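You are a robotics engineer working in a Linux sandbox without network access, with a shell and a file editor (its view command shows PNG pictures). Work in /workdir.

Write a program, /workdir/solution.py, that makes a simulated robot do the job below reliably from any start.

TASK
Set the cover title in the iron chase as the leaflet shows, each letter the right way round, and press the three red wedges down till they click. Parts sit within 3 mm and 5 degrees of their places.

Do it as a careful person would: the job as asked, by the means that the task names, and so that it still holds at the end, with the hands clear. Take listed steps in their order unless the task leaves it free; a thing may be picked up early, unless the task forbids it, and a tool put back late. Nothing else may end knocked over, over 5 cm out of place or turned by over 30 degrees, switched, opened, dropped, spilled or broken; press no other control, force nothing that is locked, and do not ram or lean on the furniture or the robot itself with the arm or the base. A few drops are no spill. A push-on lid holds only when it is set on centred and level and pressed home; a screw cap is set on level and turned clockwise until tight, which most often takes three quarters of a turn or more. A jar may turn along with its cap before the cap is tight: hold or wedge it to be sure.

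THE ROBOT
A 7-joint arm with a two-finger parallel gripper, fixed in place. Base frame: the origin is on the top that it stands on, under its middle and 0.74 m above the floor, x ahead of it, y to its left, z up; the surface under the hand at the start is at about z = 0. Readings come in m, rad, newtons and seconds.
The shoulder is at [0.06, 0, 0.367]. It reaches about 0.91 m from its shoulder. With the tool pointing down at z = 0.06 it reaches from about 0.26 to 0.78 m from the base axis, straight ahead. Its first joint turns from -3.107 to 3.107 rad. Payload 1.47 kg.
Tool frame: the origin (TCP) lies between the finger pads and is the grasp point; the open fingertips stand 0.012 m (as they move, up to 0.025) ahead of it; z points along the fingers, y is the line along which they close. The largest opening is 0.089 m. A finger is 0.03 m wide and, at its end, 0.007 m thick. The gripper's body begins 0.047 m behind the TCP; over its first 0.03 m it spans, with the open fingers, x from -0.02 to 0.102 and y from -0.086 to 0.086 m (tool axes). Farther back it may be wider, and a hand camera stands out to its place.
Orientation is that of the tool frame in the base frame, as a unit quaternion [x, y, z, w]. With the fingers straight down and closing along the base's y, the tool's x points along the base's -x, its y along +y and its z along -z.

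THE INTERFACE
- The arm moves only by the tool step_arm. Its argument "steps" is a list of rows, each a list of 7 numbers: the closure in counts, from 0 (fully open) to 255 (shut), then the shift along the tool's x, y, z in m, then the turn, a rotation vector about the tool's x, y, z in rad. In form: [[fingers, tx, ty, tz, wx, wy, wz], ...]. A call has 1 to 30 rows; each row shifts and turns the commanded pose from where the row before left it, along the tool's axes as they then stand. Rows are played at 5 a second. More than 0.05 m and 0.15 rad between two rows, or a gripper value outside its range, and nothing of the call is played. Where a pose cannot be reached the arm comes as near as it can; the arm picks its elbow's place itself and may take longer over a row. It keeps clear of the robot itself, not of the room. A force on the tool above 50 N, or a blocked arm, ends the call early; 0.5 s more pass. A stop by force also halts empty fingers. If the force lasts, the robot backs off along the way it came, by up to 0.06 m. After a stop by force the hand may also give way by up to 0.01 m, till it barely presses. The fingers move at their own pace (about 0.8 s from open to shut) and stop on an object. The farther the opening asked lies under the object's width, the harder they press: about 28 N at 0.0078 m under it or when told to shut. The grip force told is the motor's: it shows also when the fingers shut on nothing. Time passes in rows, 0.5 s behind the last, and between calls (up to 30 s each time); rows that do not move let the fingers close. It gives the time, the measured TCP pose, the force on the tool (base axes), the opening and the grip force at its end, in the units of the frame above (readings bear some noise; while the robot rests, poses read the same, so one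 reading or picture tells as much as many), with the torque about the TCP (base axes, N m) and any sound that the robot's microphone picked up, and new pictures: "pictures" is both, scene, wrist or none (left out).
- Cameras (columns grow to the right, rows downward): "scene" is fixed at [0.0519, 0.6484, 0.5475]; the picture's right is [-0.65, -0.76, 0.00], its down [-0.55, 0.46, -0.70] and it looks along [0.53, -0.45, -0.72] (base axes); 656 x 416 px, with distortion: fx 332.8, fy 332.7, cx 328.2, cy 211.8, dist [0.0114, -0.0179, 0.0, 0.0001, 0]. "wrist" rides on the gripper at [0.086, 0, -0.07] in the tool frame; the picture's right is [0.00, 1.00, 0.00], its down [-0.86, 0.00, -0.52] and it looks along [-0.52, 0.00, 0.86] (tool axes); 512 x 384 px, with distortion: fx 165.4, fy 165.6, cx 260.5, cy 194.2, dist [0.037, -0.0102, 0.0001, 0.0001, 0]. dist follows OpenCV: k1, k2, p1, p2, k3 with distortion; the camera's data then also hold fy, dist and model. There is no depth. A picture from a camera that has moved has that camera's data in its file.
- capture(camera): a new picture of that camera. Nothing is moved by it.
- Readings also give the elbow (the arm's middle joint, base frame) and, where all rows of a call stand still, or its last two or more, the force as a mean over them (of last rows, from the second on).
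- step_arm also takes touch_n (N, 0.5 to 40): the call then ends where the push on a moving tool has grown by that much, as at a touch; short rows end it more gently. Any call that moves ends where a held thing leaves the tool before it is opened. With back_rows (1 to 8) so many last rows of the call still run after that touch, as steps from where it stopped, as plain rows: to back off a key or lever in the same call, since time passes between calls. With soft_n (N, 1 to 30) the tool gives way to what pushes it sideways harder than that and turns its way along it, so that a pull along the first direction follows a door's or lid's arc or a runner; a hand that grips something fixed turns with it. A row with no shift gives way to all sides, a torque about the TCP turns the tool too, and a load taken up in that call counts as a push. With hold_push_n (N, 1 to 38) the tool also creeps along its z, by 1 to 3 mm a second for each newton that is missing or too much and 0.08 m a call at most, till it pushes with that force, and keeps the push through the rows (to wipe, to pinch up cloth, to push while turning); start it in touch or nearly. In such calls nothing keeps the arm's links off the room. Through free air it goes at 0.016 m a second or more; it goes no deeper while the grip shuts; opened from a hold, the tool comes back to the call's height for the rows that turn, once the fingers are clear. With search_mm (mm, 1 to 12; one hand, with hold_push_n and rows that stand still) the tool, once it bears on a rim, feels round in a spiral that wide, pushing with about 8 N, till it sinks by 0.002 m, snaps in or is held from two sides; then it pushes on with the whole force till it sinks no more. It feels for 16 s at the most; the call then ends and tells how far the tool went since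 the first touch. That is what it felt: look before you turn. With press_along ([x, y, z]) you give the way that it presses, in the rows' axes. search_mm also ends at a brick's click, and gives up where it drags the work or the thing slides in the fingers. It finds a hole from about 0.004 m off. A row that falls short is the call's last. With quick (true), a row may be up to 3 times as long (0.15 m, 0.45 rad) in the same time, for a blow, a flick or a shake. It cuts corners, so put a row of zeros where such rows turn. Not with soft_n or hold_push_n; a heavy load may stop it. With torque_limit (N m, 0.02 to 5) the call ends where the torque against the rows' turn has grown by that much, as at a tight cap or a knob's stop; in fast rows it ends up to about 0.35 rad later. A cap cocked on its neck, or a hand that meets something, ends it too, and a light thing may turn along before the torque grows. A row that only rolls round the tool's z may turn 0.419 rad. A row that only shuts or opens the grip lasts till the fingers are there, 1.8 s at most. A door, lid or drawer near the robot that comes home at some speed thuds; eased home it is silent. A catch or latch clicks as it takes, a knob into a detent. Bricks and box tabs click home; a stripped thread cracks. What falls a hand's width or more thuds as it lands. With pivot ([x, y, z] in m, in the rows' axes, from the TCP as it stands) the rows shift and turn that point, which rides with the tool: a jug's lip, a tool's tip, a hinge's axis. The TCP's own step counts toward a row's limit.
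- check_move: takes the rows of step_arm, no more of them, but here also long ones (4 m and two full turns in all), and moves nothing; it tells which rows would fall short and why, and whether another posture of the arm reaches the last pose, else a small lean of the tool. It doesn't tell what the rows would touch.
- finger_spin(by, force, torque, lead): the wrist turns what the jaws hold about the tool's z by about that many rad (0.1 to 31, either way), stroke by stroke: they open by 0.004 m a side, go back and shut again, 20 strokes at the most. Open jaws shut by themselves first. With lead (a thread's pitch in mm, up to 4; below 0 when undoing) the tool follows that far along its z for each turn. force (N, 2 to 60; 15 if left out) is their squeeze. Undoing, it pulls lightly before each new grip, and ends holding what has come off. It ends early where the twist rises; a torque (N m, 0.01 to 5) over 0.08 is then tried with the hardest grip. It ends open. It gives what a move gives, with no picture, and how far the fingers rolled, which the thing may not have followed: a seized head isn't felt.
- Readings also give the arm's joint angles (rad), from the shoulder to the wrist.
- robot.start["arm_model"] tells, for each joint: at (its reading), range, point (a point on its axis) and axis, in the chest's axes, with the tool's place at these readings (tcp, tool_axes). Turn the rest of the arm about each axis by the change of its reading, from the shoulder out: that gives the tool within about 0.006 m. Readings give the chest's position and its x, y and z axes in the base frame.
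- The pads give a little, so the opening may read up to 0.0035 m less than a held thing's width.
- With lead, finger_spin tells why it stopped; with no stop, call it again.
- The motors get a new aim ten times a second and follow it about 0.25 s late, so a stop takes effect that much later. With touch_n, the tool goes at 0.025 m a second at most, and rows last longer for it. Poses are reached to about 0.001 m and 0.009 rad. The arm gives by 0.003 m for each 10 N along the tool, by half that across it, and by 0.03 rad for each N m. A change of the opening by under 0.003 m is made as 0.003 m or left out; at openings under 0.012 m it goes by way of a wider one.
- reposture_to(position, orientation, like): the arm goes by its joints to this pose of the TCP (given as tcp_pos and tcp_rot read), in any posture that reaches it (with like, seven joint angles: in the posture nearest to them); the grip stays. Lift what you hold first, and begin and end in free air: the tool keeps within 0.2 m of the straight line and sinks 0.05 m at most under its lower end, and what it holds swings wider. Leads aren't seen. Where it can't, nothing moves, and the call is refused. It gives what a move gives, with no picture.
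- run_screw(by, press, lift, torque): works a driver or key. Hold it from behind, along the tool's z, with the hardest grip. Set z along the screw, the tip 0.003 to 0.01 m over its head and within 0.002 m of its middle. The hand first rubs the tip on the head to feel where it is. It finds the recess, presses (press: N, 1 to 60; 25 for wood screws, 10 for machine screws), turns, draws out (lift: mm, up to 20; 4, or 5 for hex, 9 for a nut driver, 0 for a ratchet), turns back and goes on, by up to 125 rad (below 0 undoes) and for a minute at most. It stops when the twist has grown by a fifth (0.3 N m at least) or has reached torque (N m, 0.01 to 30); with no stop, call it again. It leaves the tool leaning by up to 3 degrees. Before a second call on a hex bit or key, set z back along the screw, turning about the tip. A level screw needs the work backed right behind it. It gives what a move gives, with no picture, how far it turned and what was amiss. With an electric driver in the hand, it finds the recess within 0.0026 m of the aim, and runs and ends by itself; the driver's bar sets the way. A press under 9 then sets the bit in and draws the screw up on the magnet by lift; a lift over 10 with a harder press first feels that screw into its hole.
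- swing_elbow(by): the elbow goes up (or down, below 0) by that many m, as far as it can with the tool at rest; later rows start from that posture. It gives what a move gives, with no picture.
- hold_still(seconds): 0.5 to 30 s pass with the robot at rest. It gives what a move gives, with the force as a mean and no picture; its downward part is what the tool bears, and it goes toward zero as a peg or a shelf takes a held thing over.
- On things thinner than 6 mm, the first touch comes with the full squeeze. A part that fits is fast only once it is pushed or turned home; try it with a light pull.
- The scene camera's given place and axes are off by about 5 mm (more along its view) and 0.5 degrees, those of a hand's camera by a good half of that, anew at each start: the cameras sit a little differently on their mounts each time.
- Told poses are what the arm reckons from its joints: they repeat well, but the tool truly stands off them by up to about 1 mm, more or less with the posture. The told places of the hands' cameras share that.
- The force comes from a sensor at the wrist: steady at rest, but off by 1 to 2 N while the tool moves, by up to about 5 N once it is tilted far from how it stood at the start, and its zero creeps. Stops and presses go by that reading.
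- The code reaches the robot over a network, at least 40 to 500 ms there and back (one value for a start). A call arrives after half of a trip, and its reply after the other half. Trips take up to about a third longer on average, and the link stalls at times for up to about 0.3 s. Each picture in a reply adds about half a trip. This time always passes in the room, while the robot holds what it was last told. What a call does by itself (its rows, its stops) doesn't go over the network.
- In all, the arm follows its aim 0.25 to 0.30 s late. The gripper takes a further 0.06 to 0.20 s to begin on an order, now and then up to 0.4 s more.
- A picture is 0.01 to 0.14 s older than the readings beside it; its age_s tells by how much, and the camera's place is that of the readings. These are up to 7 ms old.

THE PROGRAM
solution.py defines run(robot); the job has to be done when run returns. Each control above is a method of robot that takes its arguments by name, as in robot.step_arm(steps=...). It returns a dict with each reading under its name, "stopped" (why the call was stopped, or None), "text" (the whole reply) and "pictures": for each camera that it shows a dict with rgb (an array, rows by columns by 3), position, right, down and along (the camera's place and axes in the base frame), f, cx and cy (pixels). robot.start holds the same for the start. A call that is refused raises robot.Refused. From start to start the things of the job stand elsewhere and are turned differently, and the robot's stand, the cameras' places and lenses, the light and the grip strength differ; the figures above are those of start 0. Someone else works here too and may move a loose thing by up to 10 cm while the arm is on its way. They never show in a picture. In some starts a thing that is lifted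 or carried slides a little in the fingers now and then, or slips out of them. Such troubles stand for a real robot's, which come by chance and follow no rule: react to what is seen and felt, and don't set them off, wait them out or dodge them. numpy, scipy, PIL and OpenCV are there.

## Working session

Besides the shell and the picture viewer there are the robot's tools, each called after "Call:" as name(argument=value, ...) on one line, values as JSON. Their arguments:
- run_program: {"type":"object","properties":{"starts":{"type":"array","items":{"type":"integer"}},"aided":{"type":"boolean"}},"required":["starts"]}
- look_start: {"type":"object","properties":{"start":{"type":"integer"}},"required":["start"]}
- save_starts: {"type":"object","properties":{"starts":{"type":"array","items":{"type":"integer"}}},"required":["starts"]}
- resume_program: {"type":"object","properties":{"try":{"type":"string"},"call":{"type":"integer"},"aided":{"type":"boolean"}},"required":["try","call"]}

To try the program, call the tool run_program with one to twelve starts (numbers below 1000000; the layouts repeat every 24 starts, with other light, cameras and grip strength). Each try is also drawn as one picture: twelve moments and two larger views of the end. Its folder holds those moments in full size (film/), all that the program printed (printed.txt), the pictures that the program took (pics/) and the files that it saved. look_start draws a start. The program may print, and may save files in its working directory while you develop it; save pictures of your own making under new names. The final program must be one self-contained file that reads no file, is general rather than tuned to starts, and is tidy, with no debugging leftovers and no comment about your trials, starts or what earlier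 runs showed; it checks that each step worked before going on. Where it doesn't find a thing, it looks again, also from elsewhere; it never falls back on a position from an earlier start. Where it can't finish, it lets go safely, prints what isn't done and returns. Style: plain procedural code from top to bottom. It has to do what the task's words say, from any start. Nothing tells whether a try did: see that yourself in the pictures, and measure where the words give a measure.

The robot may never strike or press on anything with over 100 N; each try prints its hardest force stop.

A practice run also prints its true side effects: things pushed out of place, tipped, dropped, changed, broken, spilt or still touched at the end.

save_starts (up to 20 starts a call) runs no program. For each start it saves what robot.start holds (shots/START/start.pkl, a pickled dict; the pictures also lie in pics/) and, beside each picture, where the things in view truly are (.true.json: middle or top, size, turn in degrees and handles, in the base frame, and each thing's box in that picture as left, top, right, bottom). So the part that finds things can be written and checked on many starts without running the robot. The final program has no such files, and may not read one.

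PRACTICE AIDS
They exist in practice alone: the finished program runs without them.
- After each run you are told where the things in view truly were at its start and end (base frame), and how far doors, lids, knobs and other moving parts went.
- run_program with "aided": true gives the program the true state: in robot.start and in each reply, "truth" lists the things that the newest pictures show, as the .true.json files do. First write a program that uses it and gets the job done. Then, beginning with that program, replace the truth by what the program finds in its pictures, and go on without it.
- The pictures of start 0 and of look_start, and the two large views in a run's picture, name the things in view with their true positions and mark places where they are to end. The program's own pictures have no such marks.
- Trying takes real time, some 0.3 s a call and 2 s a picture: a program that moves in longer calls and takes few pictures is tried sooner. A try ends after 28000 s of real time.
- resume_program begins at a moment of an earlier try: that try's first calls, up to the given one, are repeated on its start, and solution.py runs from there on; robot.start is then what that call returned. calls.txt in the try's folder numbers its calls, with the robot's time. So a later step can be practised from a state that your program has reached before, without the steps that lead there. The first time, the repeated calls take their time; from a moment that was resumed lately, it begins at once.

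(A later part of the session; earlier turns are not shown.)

```bash
cd /workdir; cat src/45_grips.py
```

```text
# ---------------------------------------------------------------- the places in the chase

def slot_for(kind, place, aside, across, depth, offset=0.0, pushes=(LEFTWARDS, UPWARDS), yaw=0.0, snug=False):
    """Where a part belongs, how far aside it is set down, how it is held for that and which ways it is pushed."""
    place = flat(*place, CHASE[2] / 2 - BED[2] + size_of(kind)[2] / 2, yaw)
    return Record(kind=kind, place=place, entry=shifted(place, MM * np.r_[aside, 0]), across=across, depth=depth * MM,
                  offset=offset * MM, pushes=pushes, snug=snug, tries=0, begun=False, hemmed=False, presses=0,
                  clicked=False)


def lay_out():
    """The slots in the leaflet's order. Parts go in with room for the fingers and are then pushed home."""
    left, top = -BED[0] / 2, BED[1] / 2
    slots, y = [], top
    for bar, line in zip(("long bar", "thin strip"), LINES):
        length, width, _ = size_of(bar)
        slots.append(slot_for(bar, (left + length / 2, y - width / 2), (3, -18), 1, 11, snug=True))
        x, y = left, y - width - BLOCK_LENGTH * MM
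        for letter in line:
            width, length, _ = size_of(letter)
            slots.append(slot_for(letter, (x + width / 2, y + length / 2), (4, -10.5), 1, 11.5,
                                  (FINGER_WIDTH - width) / 2 / MM + 1.5, snug=True))
            x += width
    length, width, _ = size_of("long bar")
    slots.append(slot_for("long bar", (left + length / 2, y - width / 2), (30, -6), 1, 11.5, 51.5))
    x, y = left + length, y - width
    length, width, _ = size_of("side bar")
    slots.append(slot_for("side bar", (x + width / 2, top - length / 2), (5, -16.5), 1, 6.5, -50, (UPWARDS, LEFTWARDS),
                          np.pi / 2))
    for first, second in (RIBS[:2], RIBS[2:4]):
        slots.append(slot_for("short wedge", ((first[0] + second[0]) / 2, (y - top) / 2), (0, -0.5), 0, 7.5, -8.5, ()))
    slots.append(slot_for("long wedge", ((x + width - left) / 2, (RIBS[4][1] + RIBS[5][1]) / 2), (0.5, 0), 0, 7.5, -8.5,
                          (), np.pi / 2))
    return slots


def miss_of(job, thing, slot):
    """How far a part is off the slot, in the chase's axes: its shift and its turn."""
    frame = inverse(job.chase) @ thing.frame
    turns = [turn_vector(frame[:3, :3] @ same @ slot.place[:3, :3].T) for same in likenesses(thing.kind)]
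    return frame[:3, 3] - slot.place[:3, 3], min(turns, key=np.linalg.norm)


def lines_up(job, thing, slot):
    """Whether a part stands in the slot or where it can be pushed into it from."""
    aside = np.abs(slot.entry[:3, 3] - slot.place[:3, 3])
    reach = np.maximum(aside + 0.006, 0.018) if slot.pushes else aside + 0.004
    (x, y, z), spin = miss_of(job, thing, slot)
    return -0.004 < x < reach[0] and -reach[1] < y < 0.004 and abs(z) < 0.004 and np.linalg.norm(spin) < 0.35


def part_in(job, slot):
    """The slot's part, or None. Once later parts hem it in, it counts even if it has been knocked out of line."""
    for thing in job.things:
        if thing.kind == slot.kind and thing is not job.held:
            shift, spin = miss_of(job, thing, slot)
            near = (np.abs(shift) < (0.035, 0.018, 0.004)).all() and np.linalg.norm(spin[:2]) < 0.3
            if lines_up(job, thing, slot) or near and slot.hemmed:
                return thing
    return None


def is_placed(job, thing):
    return in_chase(job, thing) and any(thing is part_in(job, slot) for slot in job.slots if slot.kind == thing.kind)


def stray_part(job):
    """The topmost of the parts that are in the way, standing on end or lying on the chase in no slot; or None."""
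    strays = [thing for thing in job.things
              if thing.frame[2, 3] > 0.045 or in_chase(job, thing) and not is_placed(job, thing)]
    return max(strays, key=lambda thing: thing.frame[2, 3], default=None)


def is_backed(job, thing, way):
    """Whether another part stands behind it, which a push that way has to go through."""
    across, own = np.cross(UP, way), outline_in_chase(job, thing)
    for other in others_than(job, thing):
        corners = outline_in_chase(job, other)
        spans = own @ across, corners @ across
        shared = min(map(max, spans)) - max(map(min, spans))
        if in_chase(job, other) and shared > 0.005 and -0.012 < (own @ way).min() - (corners @ way).max() < 0.02:
            return True
    return False


def way_to_go(job, thing, slot, way):
    """How far the hindmost corner of a part is from home."""
    return (carry(slot.place, hull_of(thing.kind)) @ way).min() - (outline_in_chase(job, thing) @ way).min()


def push_due(job, thing, slot):
    """The way in which a part in its slot still has to be pushed, or None."""
    for way in slot.pushes:
        slack = 0.003 if way is UPWARDS and thing.kind in LETTERS else 0.0022
        if way_to_go(job, thing, slot, way) > slack and not is_backed(job, thing, way):
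            return way
    return None


# ---------------------------------------------------------------- choosing grips

def hover_over(tool, load=((0, 0, 0),)):
    """Where the hand travels above that pose: the higher, the farther its load reaches out and could droop."""
    lever = np.linalg.norm(load @ tool[:2, :3].T, axis=1).max()
    return shifted(tool, max(0.03, CARRY_HEIGHT + DROOP * lever - tool[2, 3]) * UP)


def way_in(job, thing, hold):
    """How the open hand gets to that grip on the part, and back with it; None if it can't."""
    size = size_of(thing.kind)
    tool, width = thing.frame @ hold, np.abs(hold[:3, 1]) @ size
    if clearance(job, tool, width, obstacles(job, thing)) < 1.5 * MM or posture(job.model, tool) is None:
        return None
    boxes, load = obstacles(job), carry(inverse(hold), lattice(-size / 2, size / 2, 0.01))
    height = max(hover_over(tool, load)[2, 3], carry(thing.frame, hull_of(thing.kind))[:, 2].max() + 0.052)
    outward = turn((0, 0, bearing(tool[:3, 3])))[:, 0]
    for spare, out, draw in product((0.014, 0.008), (UP - tool[:3, 1] * tool[2, 1], -tool[:3, 2]), (0, 0.04, 0.08)):
        path = [shifted(tool, back * out) for back in (0, 0.01, 0.02, 0.03)]
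        path.append(shifted(path[-1], draw * outward))
        path.append(shifted(path[-1], max(0, height - path[-1][2, 3]) * UP))
        if all(clearance(job, frame, width + spare, boxes) > 2 * MM for frame in path) \
                and clearance(job, path[-1], width, (), load) > 0.005 and posture(job.model, path[-1]) is not None:
            back = [leg(path[3], step=0.006, rest=0), leg(path[4], step=0.01, rest=0), leg(path[5], step=0.015)]
            return Record(hold=hold, width=width, opening=width + spare, tool=tool, hover=path[-1], back=back)
    return None


def setting_grip(job, thing, slot):
    """A grip with which the part can go straight into the slot, or None."""
    size, options = size_of(thing.kind), []
    for less, same, sign in product((0, 0.003), likenesses(thing.kind), (1, -1)):
        if (thing.frame[:3, :3] @ same)[2, 2] < 0.85 or less > slot.depth / 3:
            continue
        closing = sign * np.eye(3)[slot.across]
        height = size[2] / 2 - slot.depth + less + tip_length(size[slot.across])
        seat = pose(slot.offset * np.eye(3)[1 - slot.across] + height * UP, np.c_[np.cross(UP, closing), closing, -UP])
        goal = job.chase @ slot.entry @ seat
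        hover = hover_over(goal, carry(inverse(seat), hull_of(thing.kind)))
        ends = [posture(job.model, frame) for frame in (thing.frame @ pose(axes=same) @ seat, goal, hover)]
        if all(angles is not None for angles in ends) and clearance(job, goal, size[slot.across]) > 2 * MM:
            options.append((less, max(abs(angles[6]) for angles in ends), same, seat))
    for _, _, same, seat in sorted(options, key=lambda option: option[:2]):
        grip = way_in(job, thing, pose(axes=same) @ seat)
        if grip:
            grip.same = same
            return grip
    return None


def turns_left(kind, up):
    """How often a part that has this direction up must be turned over in the hand to be upright."""
    if max((same @ up)[2] for same in likenesses(kind)) > 0.9:
        return 0
    across = np.abs(np.cross(up, UP))
    return 1 if across.max() > 0.5 and across @ size_of(kind) < 0.06 else 2


def turns_to_go(thing):
    return turns_left(thing.kind, up_of(thing.kind, thing.frame[:3, :3]))


def pad_points(kind, across):
    """Points on the faces of a part that the pads press on, and the area that each stands for."""
    low, high = -size_of(kind) / 2, size_of(kind) / 2
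    if across != 2 and kind in LETTERS:
        high[2] -= RELIEF
    if across != 2 and kind in WEDGES:
        low[2] = high[2] - WEDGE_SHOULDER
    ticks = [[0.0] if axis == across else np.arange(low[axis] + MM, high[axis], 2 * MM) for axis in range(3)]
    return np.array(list(product(*ticks))), (2 * MM) ** 2


def squared(hold):
    """A grip as it is once the pads have centred the part and squared it up."""
    closing = np.round(hold[:3, 1])
    hold = pose(axes=turn(swing(hold[:3, 1], closing))) @ hold
    return shifted(hold, -closing * (closing @ hold[:3, 3]))


def holds_with(thing, across, tool, axes, laid):
    """The grips with those tool axes that stay off the ground, now and when the part is laid down, and their costs.

    The part has the axes once it is gripped, and is then turned by laid."""
    width, corners = size_of(thing.kind)[across], hull_of(thing.kind) @ thing.frame[:3, :3].T
    along = np.cross(tool[:, 1], UP) / np.linalg.norm(np.cross(tool[:, 1], UP))
    rising = np.cross(along, tool[:, 1])
    tips = corners_of((FINGER_WIDTH, width + 2 * FINGER_THICKNESS + 0.01, 1e-6)) @ tool.T
    body = (hand_points(0.03)[1] - tip_length(width) * UP) @ tool.T
    spare = height_of(thing.kind, laid @ axes) + min((tips @ laid[2]).min(), (body @ laid[2]).min() - 0.004)
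    pads, cell = pad_points(thing.kind, across)
    for gap, slide in product((0.003, 0.006, 0.0095), np.linspace(-1, 1, 17) * ((corners @ along).max() + 0.008)):
        lift = max(corners[:, 2].min() + gap, corners[:, 2].max() - 0.024) - tips[:, 2].min()
        tip = slide * along + lift / rising[2] * rising
        if rising @ laid[2] > 0.7:
            tip += max(0, gap - spare - tip @ laid[2]) / (rising @ laid[2]) * rising
        low = spare + tip @ laid[2]
        x, _, z = ((pads @ axes.T - tip) @ tool).T
        area = cell * ((np.abs(x) < FINGER_WIDTH / 2) & (z < 0) & (z > -0.03)).sum()
        if low > 0.002 and area > 25 * MM ** 2:
            hold = pose(axes=thing.frame[:3, :3].T) @ pose(tip - tip_length(width) * tool[:, 2], tool)
            yield hold, 1e-4 / area + 8 * abs(slide) + 0.001 / min(gap, low)


def turning_grips(thing, most_left):
    """Grips on a part, each with the way up in which it can put the part down again; the best first."""
    kind, grips = thing.kind, []
    now = up_of(kind, thing.frame[:3, :3])
    for across, sign, lean, roll, up in product(range(3), (1, -1), np.radians(np.arange(-60, 61, 15)),
                                                (0, 0.33, -0.33), ups_of(kind)):
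        if size_of(kind)[across] > 0.06 or max(abs(now[across]), abs(up[across])) > 0.1 \
                or now @ up < (0.9 if roll else -0.5) or turns_left(kind, up) > min(turns_left(kind, now), most_left):
            continue
        axes = turn(roll * np.cross(thing.frame[:3, across], UP)) @ thing.frame[:3, :3]
        closing = sign * axes[:, across]
        fingers = turn(lean * closing) @ turn(swing(closing * (1, 1, 0), closing)) @ -UP
        laid = turn(swing(axes @ up, UP))
        righting = swing(laid @ fingers, -UP)
        slant = np.linalg.norm(righting)
        drop = max(0, slant - 1.07)  # what the hand can't lean, the part tips by itself once it is let go
        if drop <= (0 if kind in BARS else 0.28):
            laid = turn(righting * drop / max(slant, 1)) @ laid
            effort = 0.3 * (abs(lean) + slant) + 2 * abs(roll) + 6 * drop
            tool = np.c_[np.cross(closing, fingers), closing, fingers]
            grips += [Record(left=turns_left(kind, up), cost=cost + effort, hold=hold, axes=laid @ axes,
                             family=(across, sign, lean, roll, *up))
                      for hold, cost in holds_with(thing, across, tool, axes, laid)]
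    return sorted(grips, key=lambda grip: (grip.left, grip.cost))


def free_spots(job, thing):
    """Roomy spots on the mat: first where the arm is at its ease, then farther out, where the hand can lean."""
    points = carry(job.mat, list(product(np.arange(-0.42, 0.43, 0.015), np.arange(-0.135, 0.125, 0.015), [0.015])))
    boxes = [box_of(other) for other in others_than(job, thing)] + [(job.chase, CHASE)]
    room = np.min([gap_to_box(points, frame, size) for frame, size in boxes], axis=0)
    room = np.minimum(room, 0.025 - gap_to_box(points, job.mat, MAT + UP))
    worth = np.minimum(room, 0.045 + size_of(thing.kind).max() / 2) \
        - 0.1 * np.abs(carry(inverse(job.mat), points)[:, 1] + 0.02) \
        - 0.05 * np.linalg.norm(points - thing.frame[:3, 3], axis=1)
    spots, radii = [], np.linalg.norm(points[:, :2] - SHOULDER, axis=1)
    for count, wanted, weight in ((5, 0.47, 0.2), (10, 0.62, 0.5)):
        for point in points[np.argsort(weight * np.abs(radii - wanted) - worth)]:
            if len(spots) < count and all(np.linalg.norm(point - spot) > 0.045 for spot in spots):
                spots.append(point)
    return spots


def supposing(job, thing, put):
    """The job as it would stand with the part put there."""
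    return Record(**{**vars(job), "things": others_than(job, thing) + [put], "held": None})


def can_go_on(job, thing, slot):
    """Whether the part, lying so, can be got into the slot by moves that each bring it nearer to upright."""
    left = turns_to_go(thing)
    return (staging_grip(job, thing, slot, left - 1) if left else setting_grip(job, thing, slot)) is not None


def putting_place(job, thing, hold, axes, suits=lambda then, put: True):
    """A suitable place on the mat where the part, held so, can be put down with those axes or turned from them."""
    size = size_of(thing.kind)
    heading = heading_and_lean(pose(axes=axes) @ hold)[0] - bearing(thing.frame[:3, 3])
    swerves = sorted(np.arange(12) * np.pi / 6, key=lambda swerve: abs(wrap(swerve)) + abs(wrap(heading + swerve)))
    for spot, swerve in product(free_spots(job, thing), swerves):
        turned = turn((0, 0, swerve + bearing(spot) - bearing(thing.frame[:3, 3]))) @ axes
        put = Record(kind=thing.kind, frame=pose((*spot[:2], MAT[2] + height_of(thing.kind, turned)), turned))
        then = supposing(job, thing, put)
        outline = carry(put.frame, lattice(-size / 2, size / 2, 0.008))
        if within(job.mat, MAT - 0.02, outline).all() and not within(job.chase, CHASE, outline).any() \
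                and room_round(outline, np.zeros(len(outline)), obstacles(then, put)[1:]) > 0.0135:
            grip = way_in(then, put, hold)
            if grip and suits(then, put):
                return grip
    return None


def staging_grip(job, thing, slot, most_left=2):
    """A grip with which the part can be put down at a handier place, upright if it can be, or None."""
    tried, dead_ends = set(), [thing.frame]

    def suits(then, put):
        if any(np.abs(put.frame - frame).max() < 0.03 for frame in dead_ends):
            return False
        dead_ends.append(put.frame)
        return slot is None or can_go_on(then, put, slot)

    for option in turning_grips(thing, most_left):
        grip = option.family not in tried and way_in(job, thing, option.hold)
        if grip:
            tried.add(option.family)
            grip.put = putting_place(job, thing, squared(option.hold), option.axes, suits)
            if grip.put:
                return grip
    return None


def sliding_pose(job, thing, way, angle=0.0):
    """The tool's pose from which the shut fingers, on top of a part, can turn it and shift it that way; or None."""
    size, middle, boxes = size_of(thing.kind), thing.frame[:3, 3], obstacles(job, thing)
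    top = middle + height_of(thing.kind, settled(job, thing.kind, thing.frame)[:3, :3]) * UP
    long_axis = thing.frame[:3, size.argmax()] * size.max()
    for lean, along, swerve in product((0, 0.3, -0.3, 0.55), (0, 0.3, -0.3), np.array([0, 4, 2, 6, 1, 3, 5, 7]) / 4):
        axes = tool_axes(yaw_of(long_axis) + swerve * np.pi, lean * turn((0, 0, bearing(middle)))[:, 1])
        tips = hand_points(0.0)[0] @ axes.T
        start = pose(top + along * long_axis - tips[tips[:, 2] < tips[:, 2].min() + 0.5 * MM].mean(0), axes)
        if all(clearance(job, shifted(tool, 0.002 * UP), 0.0, boxes) > MM and posture(job.model, tool) is not None
               for tool in (start, shifted(turned_about(start, middle, angle), way), shifted(start, 0.04 * UP))):
            return start
    return None


def way_into_the_open(job, thing):
    """The shift that brings a part to where it can be gripped."""
    size, middle = size_of(thing.kind), thing.frame[:3, 3]
    outline, boxes = carry(thing.frame, lattice(-size / 2, size / 2, 0.006)), obstacles(job, thing)
    on_table = middle[2] < height_of(thing.kind, settled(job, thing.kind, thing.frame)[:3, :3]) + 0.002
    barriers = (boxes if on_table else boxes[1:]) + fixtures(job)

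    def room(points):
        return room_round(points + 0.002 * UP, np.zeros(len(points)), [box for box in barriers if box[1][2] > 0.005])

    def worth(way):
        edge = gap_to_box((outline + way) * (1, 1, 0), job.mat, MAT + UP)
        return min(room(outline + way), max(edge.min(), -edge.max())) - 0.1 * np.linalg.norm(way) \
            - 0.05 * abs(radius(middle + way) - 0.47)

    least = min(room(outline), 0.003) - MM
    ways = [turn((0, 0, angle))[:, 0] * length for angle in np.arange(16) * np.pi / 8 for length in (0.02, 0.04, 0.06)]
    ways = [way for way in ways if all(room(outline + way * t) > least for t in np.linspace(0, 1, 7))]
    for way in sorted(ways, key=worth, reverse=True)[:16]:
        put = Record(kind=thing.kind, frame=settled(job, thing.kind, shifted(thing.frame, way)))
        if sliding_pose(job, thing, way) is not None and staging_grip(supposing(job, thing, put), put, None):
            return way
    raise Trouble(f"{name_of(thing.kind)} can't be slid into the open")


def push_poses(job, thing, slot, way):
    """The opening, and the tool's poses from and to which the fingers' edges push the part home; or None."""
    ahead = job.chase[:3, :3] @ way
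    corners, across = carry(thing.frame, hull_of(thing.kind)), np.cross(UP, ahead)
    home = (carry(job.chase @ slot.place, hull_of(thing.kind)) @ ahead).min() + 0.002
    opening, options = 0.05 if np.ptp(corners @ across) > 0.08 else 0.0, []
    for height, gap, aside, sign in product((0.004, 0.014), (0.003, 0.0015), MM * np.r_[0, 2, -2, 5, -5], (1, -1)):
        axes = tool_axes(yaw_of(sign * ahead))
        middle = thing.frame[:3, 3] + aside * across
        middle[2] = floor_height(job) + height + tip_length(opening)
        start, end = (pose(middle + (face - FINGER_WIDTH / 2 - middle @ ahead) * ahead, axes)
                      for face in ((corners @ ahead).min() - gap, home))
        end = shifted(end, 0.0005 * job.chase[:3, :3] @ (way - LEFTWARDS - UPWARDS))
        if abs(wrap(bearing(middle) - yaw_of(axes[:, 0]))) < WRIST_TURN:
            room = min(gap, 0.002, *(clearance(job, tool, opening, obstacles(job, thing))
                                     for tool in (start, shifted(start, 0.001 * ahead))))
            cost = -room - 0.1 * gap + 0.03 * height + 0.1 * abs(aside) \
                + 1e-4 * abs(wrap(yaw_of(axes[:, 0]) - yaw_of(job.aim[:3, 0])))
            options.append((cost, room, start, end))
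    for _, room, start, end in sorted(options, key=lambda option: option[0]):
        if room > 0.5 * MM and clearance(job, end, opening) > 0 and posture(job.model, start) is not None:
            return opening, start, end
    return None
```

```bash
cd /workdir; cat src/40_look.py; cat src/00_head.py
```

```text
# ---------------------------------------------------------------- keeping track of the bench

def photograph(job, target, height, ahead, heading=None, firm=0.02):
    travel(job, viewpoint(job, target, height, ahead, heading, firm), WIDE, picture=True)
    return job.reply


def photographs(job, stations):
    """Pictures from those of the stations that the hand can get to."""
    replies = []
    for station in stations:
        try:
            replies.append(photograph(job, *station))
        except Trouble:
            rise(job)
    return replies


def look(job, stations):
    return [view_of(job, reply) for reply in photographs(job, stations)]


def others_than(job, thing):
    return [other for other in job.things if other is not thing]


def forget(job, thing):
    job.things = others_than(job, thing)


def in_chase(job, thing):
    return thing is not job.held and within(job.chase, CHASE, thing.frame[:3, 3])


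def move_chase(job, frame):
    """Note where the chase is; what lies in it goes along."""
    for thing in job.things:
        if in_chase(job, thing):
            thing.frame = frame @ inverse(job.chase) @ thing.frame
    job.chase = frame


def chase_match(job, views, frame):
    """Fit the chase from that pose; give the pose and how well the pictures bear it out."""
    boxes = [(frame @ inverse(job.chase) @ thing.frame if in_chase(job, thing) else thing.frame, size_of(thing.kind))
             for thing in job.things if thing is job.held or distance(thing.frame, frame) < 0.2] + fixtures(job)
    form = form_of("chase", 0.003)
    frame = fit(views, form, frame, level_prior(CHASE_LEVEL), boxes + chase_walls(Record(chase=frame))[:4])
    return frame, support(views, form, frame, boxes + chase_walls(Record(chase=frame))[:4])[0]


def follow_chase(job, views):
    """Bring the chase's place up to date, even if it has been shifted."""
    frame, match = chase_match(job, views, job.chase)
    for reach, step, swerve, count in ((0.02, 0.002, 0.15, 11), (0.12, 0.003, 0.8, 41)):
        if match < CHASE_MATCH:
            frames = np.array([job.chase @ flat(0, 0, 0, yaw) for yaw in np.linspace(-swerve, swerve, count)])
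            guess = search(views[:2], form_of("chase", 0.012), frames, reach, step)[0][1]
            frame, match = max((frame, match), chase_match(job, views, guess), key=lambda result: result[1])
    if match < CHASE_MATCH:
        raise Trouble("the chase is not to be seen")
    move_chase(job, frame)


def shows(job, view, thing):
    """Whether the picture has the part from near by and from well above."""
    eye, middle = eye_of(view)[:3, 3], thing.frame[:3, 3]
    points = carry(thing.frame, lattice(-size_of(thing.kind) / 2, size_of(thing.kind) / 2, 0.015))
    share = (sample(view.free, pixels(view, points)) * ~hidden(points, eye, fixtures(job))).mean()
    near = np.linalg.norm(eye - middle) < min(0.26, (eye - middle)[2] / 0.6)
    return near and share > (0.7 if thing.kind in BARS else 0.95)


def seek_again(job, views, thing, reach):
    """The part as the pictures show it near its last pose, or None."""
    spot, level = thing.frame[:3, 3], turn(tilt_of(thing.kind, thing.frame)) @ thing.frame[:3, :3]
    others = others_than(job, thing)
    found = [appraise(job, views, thing.kind, thing.frame, others)]
    if not (found[0].real and found[0].match > 0.55 and (found[0].read > 0.75 or thing.examined)):
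        found[0].merit *= 1.15
        found += candidates(job, views, [(thing.kind, level)], spot, np.arange(-0.2, 0.21, 0.05), reach, others)
    return max((one for one in found if one.real), key=lambda one: one.merit, default=None)


def review(job, views, middle, size, thorough=False, left_out=None):
    """Check the loose parts against new pictures, and look in that patch for those that are missing."""
    for thing in [thing for thing in others_than(job, left_out) if not is_placed(job, thing)]:
        near = views_on(job, [view for view in views if shows(job, view, thing)], thing.frame[:3, 3], 4)
        if near:
            again = appraise(job, near, thing.kind, thing.frame, others_than(job, thing))
            if not (again.real and again.match > 0.55):
                again = seek_again(job, near, thing, 0.008) or again
            if again.match < 0.38 or again.off_colour > 0.15 or thing.read > LEGIBLE and again.odds < 0.6:
                forget(job, thing)
            elif again.real and lies_flat(job, thing.kind, thing.frame):
                thing.frame = again.frame
    if unaccounted(job, STOCK):
        scan(job, views, middle, size, thorough)


def outline_in_chase(job, thing):
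    return carry(inverse(job.chase) @ thing.frame, hull_of(thing.kind))


def kept_inside(job, thing):
    """The pose of a part that stands in the chase, moved out of any wall that its measured pose reaches into."""
    corners = outline_in_chase(job, thing)
    excess = np.maximum(corners.max(0) - BED / 2, 0) + np.minimum(corners.min(0) + BED / 2, 0)
    return shifted(thing.frame, -job.chase[:3, :2] @ excess[:2])


def read_form(job, views):
    """Measure the chase and the parts that have been set in it; tell for each slot in view whether its part showed."""
    follow_chase(job, views)
    shown = []
    for slot in job.slots:
        thing = part_in(job, slot)
        if thing is None and not (slot.begun and unaccounted(job, [slot.kind])):
            continue
        expected = thing or Record(kind=slot.kind, frame=job.chase @ slot.place, examined=False)
        near = views_on(job, [view for view in views if shows(job, view, expected)], expected.frame[:3, 3], 3)
        if near:
            found = seek_again(job, near, expected, 0.004 if slot.kind not in LETTERS else 0.014)
            good = found is not None and (found.read > 0.5 or slot.kind not in LETTERS)
            if good and thing is None:
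                job.things.append(found)
            if good:
                (thing or found).frame = kept_inside(job, found)
            shown.append((slot, good))
    return shown


def is_unread(job, thing):
    return thing.kind in LETTERS and thing.read < 0.5 and not is_placed(job, thing)


def unread_letters(job):
    """The letters of which a block has not been read yet."""
    read = [thing.kind for thing in job.things if not is_unread(job, thing)]
    return [kind for kind in LETTERS if read.count(kind) < STOCK.count(kind)]


def identify(job, thing):
    """See from all sides how a wedge lies, or a block that could not be read; look at such a block's face, too."""
    spot, yaws = thing.frame[:3, 3], np.arange(0, 2 * np.pi, np.pi / 12)
    views = look(job, [(spot, 0.14, -0.02, bearing(spot) + swerve, 0.2) for swerve in (-2.3, -0.8, 0.8, 2.3)])
    forget(job, thing)
    kinds = unaccounted(job, WEDGES) if thing.kind in WEDGES else unread_letters(job)
    options = upright(kinds if thing.kind in WEDGES else LETTERS) + lying(kinds)
    poses = fallen_poses if in_chase(job, thing) or thing.frame[2, 3] > 0.025 else resting_poses
    found = recognise(job, views, options, spot, yaws, 0.012, poses)
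    if found and found.kind in LETTERS and abs(found.frame[2, 2]) < 0.5:
        views = look(job, [(spot, 0.13, -0.06, yaw_of(found.frame[:3, 2]), 0.3)]) + views
        found = recognise(job, views, options, spot, yaws, 0.012, poses) or found
    if found and (found.kind in WEDGES or found.read > 0.5 or found.frame[2, 2] < 0.5):
        found.examined = True
        job.things.append(found)


def identify_all(job):
    """Examine what is in doubt; then once more any block that was guessed to be a letter that lies elsewhere."""
    for thing in list(job.things):
        if thing.kind not in BARS and thing.read < LEGIBLE and not thing.examined and not is_placed(job, thing):
            identify(job, thing)
    for thing in list(job.things):
        if is_unread(job, thing) and thing.kind not in unread_letters(job):
            identify(job, thing)


def sweep(job):
    """Pictures of the whole mat, from close enough to read the letters."""
    spots = [carry(job.mat, (along, across * (-1) ** i, 0.025))
             for i, along in enumerate((-0.42, -0.25, -0.08, 0.08, 0.25, 0.42)) for across in (0.09, -0.09)]
    spots = min(spots, spots[::-1], key=lambda order: np.linalg.norm(order[0] - job.aim[:3, 3]))
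    return photographs(job, [(spot, 0.22, 0.05, bearing(spot)) for spot in spots])


def calibrate(job, replies):
    """Find how the camera sits on the hand: seen from all sides, the chase has to show in one place."""
    spot = job.chase[:3, 3]
    replies = replies + photographs(job, [(spot, 0.17, 0.05, bearing(spot) + swerve, 0.2) for swerve in (-2.1, 0, 2.1)])
    views = [view_of(job, reply) for reply in replies
             if np.linalg.norm(reply["pictures"]["wrist"]["position"][:2] - spot[:2]) < 0.22]
    job.chase = fit(views, form_of("chase", 0.004), job.chase, level_prior(CHASE_LEVEL), fixtures(job),
                    spreads=(4, 3, 2, 2, 1.2, 1.2, 0.7, 0.7, 0.5, 0.5), mount=job.mount)
    return replies, all(chase_match(job, [view], job.chase)[1] > CHASE_MATCH for view in views[-3:])


def survey(job):
    """Find the mat, the leaflet, the chase and the parts."""
    scene = view_of(job, job.robot.start, "scene")
    job.mat = find_mat([scene])
    find_leaflet(job, [scene])
    for _ in range(3):
        job.chase, job.mount = None, np.eye(4)
        replies = sweep(job)
        views = [view_of(job, reply) for reply in replies]
        refit_mat(job, views)
        job.tint = tint_of(job, views)
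        job.chase = find_chase(job, views)
        views.clear()
        replies, sure = calibrate(job, replies)
        if sure:
            views = [view_of(job, reply) for reply in replies]
            refit_mat(job, views)
            find_leaflet(job, views)
            scan(job, views, job.mat[:3, 3], MAT[:2] + 0.24)
            identify_all(job)
            return
    raise Trouble("the chase was not found")


def look_round(job, spot):
    """Look at the surroundings of a spot from three sides."""
    spot = np.r_[spot[:2], 0.02]
    aslant = [(spot, 0.17, 0.02, bearing(spot) + swerve, 0.1) for swerve in (1.2, -1.2)]
    views = look(job, [(spot, 0.19, 0.07)] + aslant)
    shown = read_form(job, views) if views and distance(pose(spot), job.chase) < 0.15 else []
    review(job, views, spot, (0.4, 0.4), thorough=True)
    scan_chase(job, views, spot, 0.075)
    identify_all(job)
    unseen = [slot for slot, good in shown if not good and stray_part(job) is None]
    for slot in unseen:
        forget(job, part_in(job, slot))
    for slot in unseen:
        scan_chase(job, views, (job.chase @ slot.place)[:3, 3], 0.025)


def look_at_form(job):
    """Pictures of the chase's four quarters."""
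    return look(job, [(carry(job.chase, (x, y, 0.01)), 0.17, 0.07) for x, y in product((-0.04, 0.04), (0.025, -0.025))])


def survey_again(job):
    views = [view_of(job, reply) for reply in sweep(job)]
    try:
        follow_chase(job, views_on(job, views, job.chase[:3, 3], 4))
    except Trouble:
        move_chase(job, find_chase(job, views))
    views += look_at_form(job)
    read_form(job, views[-4:])
    review(job, views, job.mat[:3, 3], MAT[:2] + 0.4, thorough=True)
    scan_chase(job, views, job.chase[:3, 3], 0.125)
    identify_all(job)
"""Set the cover title in the iron chase as the leaflet shows and lock it with the wedges."""
from functools import lru_cache
from itertools import product
from types import SimpleNamespace as Record

import cv2
import numpy as np
from scipy.linalg import block_diag
from scipy.sparse import csr_matrix
from scipy.spatial import ConvexHull
from scipy.spatial.transform import Rotation

MM = 0.001
UP = np.array([0.0, 0.0, 1.0])
FINGERS_DOWN = np.diag([1.0, -1.0, -1.0])

# The robot: first joint's axis, stand, gripper and hand camera.
SHOULDER = np.array([0.06, 0.0])
STAND = (((0.0, 0.048, 0.083), (0.278, 0.346, 0.036)),
         ((0.0, 0.0, 0.033), (0.22, 0.22, 0.066)),
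         ((0.06, 0.0, 0.25), (0.125, 0.125, 0.30)))
WIDE = 0.089
FINGER_WIDTH, FINGER_THICKNESS = 0.030, 0.007
TIP_BY_OPENING = ((0, 0.008, 0.019, 0.037, 0.054, 0.072, 0.089),
                  (0.0241, 0.0247, 0.0249, 0.0243, 0.0218, 0.0181, 0.0118))
CAMERA = np.array([0.086, 0.0, -0.07])
HAND_ROW = 305
WRIST_TURN = 2.6
CARRY_HEIGHT, DROOP = 0.082, 0.3

# The bench.
MAT = np.array([0.90, 0.329, 0.006])
LEAFLET = np.array([0.42, 0.30])
LEAFLET_SLOPE, LEAFLET_FOOT = np.radians(60), 0.18
WALLS = (((0.0, 0.56, 0.5), (2.0, 0.4, 1.2)), ((0.85, 0.0, 0.5), (0.4, 2.0, 1.2)))
CLUTTER = np.array([3.0, 3.0, 0.066])
CELL = 0.002

# The chase: its outside, the bed between its walls, and the ribs that guide the wedges.
CHASE = np.array([0.194, 0.147, 0.015])
BED = np.array([0.1637, 0.1171, 0.012])
LEFTWARDS, UPWARDS = np.array([-1.0, 0.0, 0.0]), np.array([0.0, 1.0, 0.0])
CHASE_LEVEL, CHASE_MATCH = 0.0135, 0.45
RIB = np.array([0.0044, 0.0095])
RIBS = ((-0.071, -0.0538), (-0.0338, -0.0538), (0.0006, -0.0538), (0.0375, -0.0538),
        (0.0772, -0.0182), (0.0772, 0.0364))

# The parts, in mm. A letter block has its width and the outline of its mirrored face.
BARS = {"long bar": (128.6, 15, 18), "thin strip": (128.6, 8, 18), "side bar": (98, 16, 18)}
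WEDGES = {"short wedge": (31.2, 18, 19.6), "long wedge": (49.2, 18, 19.6)}
WEDGE_SHOULDER, WEDGE_TAPER = 0.008, np.array([0.0027, 0.0031])
BLOCK_LENGTH, BLOCK_HEIGHT, RELIEF = 30, 23, 0.003
LETTERS = {
    "A": (23, "10,-12.5 2.4,12.5 -2.4,12.5 -10,-12.5 -5.6,-12.5 -3.6,-6.4 3.6,-6.4 5.6,-12.5|-2.4,-2.3 0,6 2.4,-2.3"),
    "B": (21, "9,-12.5 9,12.5 -2,12.5 -6,11 -8,6.5 -7,3 -4.5,0.6 -8,-2 -9,-6 -7,-10.7 -2,-12.5"
              "|5,2.2 -2,2.2 -4,5.3 -2,8.4 5,8.4|5,-8.4 -2.6,-8.4 -4.8,-5 -2.6,-1.9 5,-1.9"),
    "C": (22, "-9.4,-6 -6.5,-10.6 -3.3,-12.3 0,-12.8 4.3,-11.7 7.8,-8.3 9.7,-3.3 9.7,3.3 7.8,8.3 4.3,11.7 0,12.8 "
              "-3.3,12.3 -6.5,10.6 -9.2,6.5 -5.3,4.8 -2.8,7.7 0,8.7 3,7.5 5,4 5.6,0 5,-4 3,-7.5 0,-8.7 "
              "-2.8,-7.7 -5.5,-4.4"),
    "D": (21, "9.2,-12.5 9.2,12.5 0.5,12.5 -3.6,11.6 -6.9,8.6 -8.8,3.4 -8.8,-3.4 -6.9,-8.6 -3.6,-11.6 0.5,-12.5"
              "|5,-8.4 1,-8.4 -2.2,-7 -4.1,-3.8 -4.6,0 -4.1,3.8 -2.2,7 1,8.4 5,8.4"),
    "E": (20, "8.5,-12.5 8.5,12.5 -7.8,12.5 -7.8,8.4 4.3,8.4 4.3,2.2 -6.8,2.2 -6.8,-1.9 4.3,-1.9 4.3,-8.4 "
              "-8.3,-8.4 -8.3,-12.5"),
    "G": (22, "-9.6,0.8 -9.6,-8 -4.8,-11.8 0,-12.8 4.3,-11.7 7.8,-8.3 9.7,-3.3 9.7,3.3 7.8,8.3 4.3,11.7 0,12.8 "
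              "-3.3,12.3 -6.5,10.6 -8.8,6.8 -5,5 -2.8,7.7 0,8.7 3,7.5 5,4 5.6,0 5,-4 3,-7.5 0,-8.7 -3,-8.1 "
              "-5.6,-6 -5.6,-3.1 -0.8,-3.1 -0.8,0.8"),
    "I": (12, "2.1,-12.5 2.1,12.5 -2.1,12.5 -2.1,-12.5"),
    "N": (20, "-9,-12.5 -4.2,-12.5 4.9,5.5 4.9,-12.5 9,-12.5 9,12.5 4.2,12.5 -4.9,-5.5 -4.9,12.5 -9,12.5"),
    "P": (20, "8.6,-12.5 8.6,12.5 -2,12.5 -5.5,11.5 -7.8,9.2 -8.7,5 -7.8,0.6 -5.5,-2 -2,-3.2 4.4,-3.2 4.4,-12.5"
              "|4.4,0.9 -1.8,0.9 -3.8,2.2 -4.5,4.7 -3.8,7.2 -1.8,8.4 4.4,8.4"),
    "R": (22, "9.4,-12.5 9.4,12.5 -2,12.5 -5.5,11.5 -7.8,9.2 -8.6,5.5 -7.8,2 -4.2,-1.7 -9.3,-12.5 -4.6,-12.5 "
              "0.4,-3.2 5.2,-3.2 5.2,-12.5|5.2,0.9 -1.5,0.9 -3.5,2.2 -4.2,4.8 -3.5,7.2 -1.5,8.4 5.2,8.4"),
    "Y": (22, "2.1,-12.5 2.1,-2 9.3,12.5 4.6,12.5 0,2.6 -4.6,12.5 -9.3,12.5 -2.1,-2 -2.1,-12.5"),
    "*": (14, "0,8.7 -1.8,7.2 -2.3,4.9 -5.2,5.5 -6.7,4.2 -6.3,2.2 -4.5,0 -6.3,-2.2 -6.7,-4.2 -5.2,-5.5 -2.3,-4.9 "
              "-1.8,-7.2 0,-8.7 1.8,-7.2 2.3,-4.9 5.2,-5.5 6.7,-4.2 6.3,-2.2 4.5,0 6.3,2.2 6.7,4.2 5.2,5.5 "
              "2.3,4.9 1.8,7.2"),
}
SAME_WHEN_TURNED = "IN*"
LEGIBLE = 0.65

# The leaflet's two lines as they stand in the chase, and all that lies on the bench.
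LINES = ("NEDRAG", "*YRAID*")
SPARE = "BCP"
STOCK = [*"".join(LINES), *SPARE, *BARS, "long bar", *WEDGES, "short wedge"]

# Ranges of redness and of yellowness, as against the mat.
HUES = {"block": ((-0.2, 0.2), (-0.3, 0.5)), "long bar": ((0.05, 0.42), (-0.1, 0.6)),
        "thin strip": ((0.3, 1.2), (0.05, 1.0)), "side bar": ((-1.2, -0.25), (-0.5, 0.3)),
        "short wedge": ((0.45, 3.0), (-0.6, 0.1)), "long wedge": ((0.45, 3.0), (-0.6, 0.1))}


class Trouble(Exception):
    """A step did not work out."""
```

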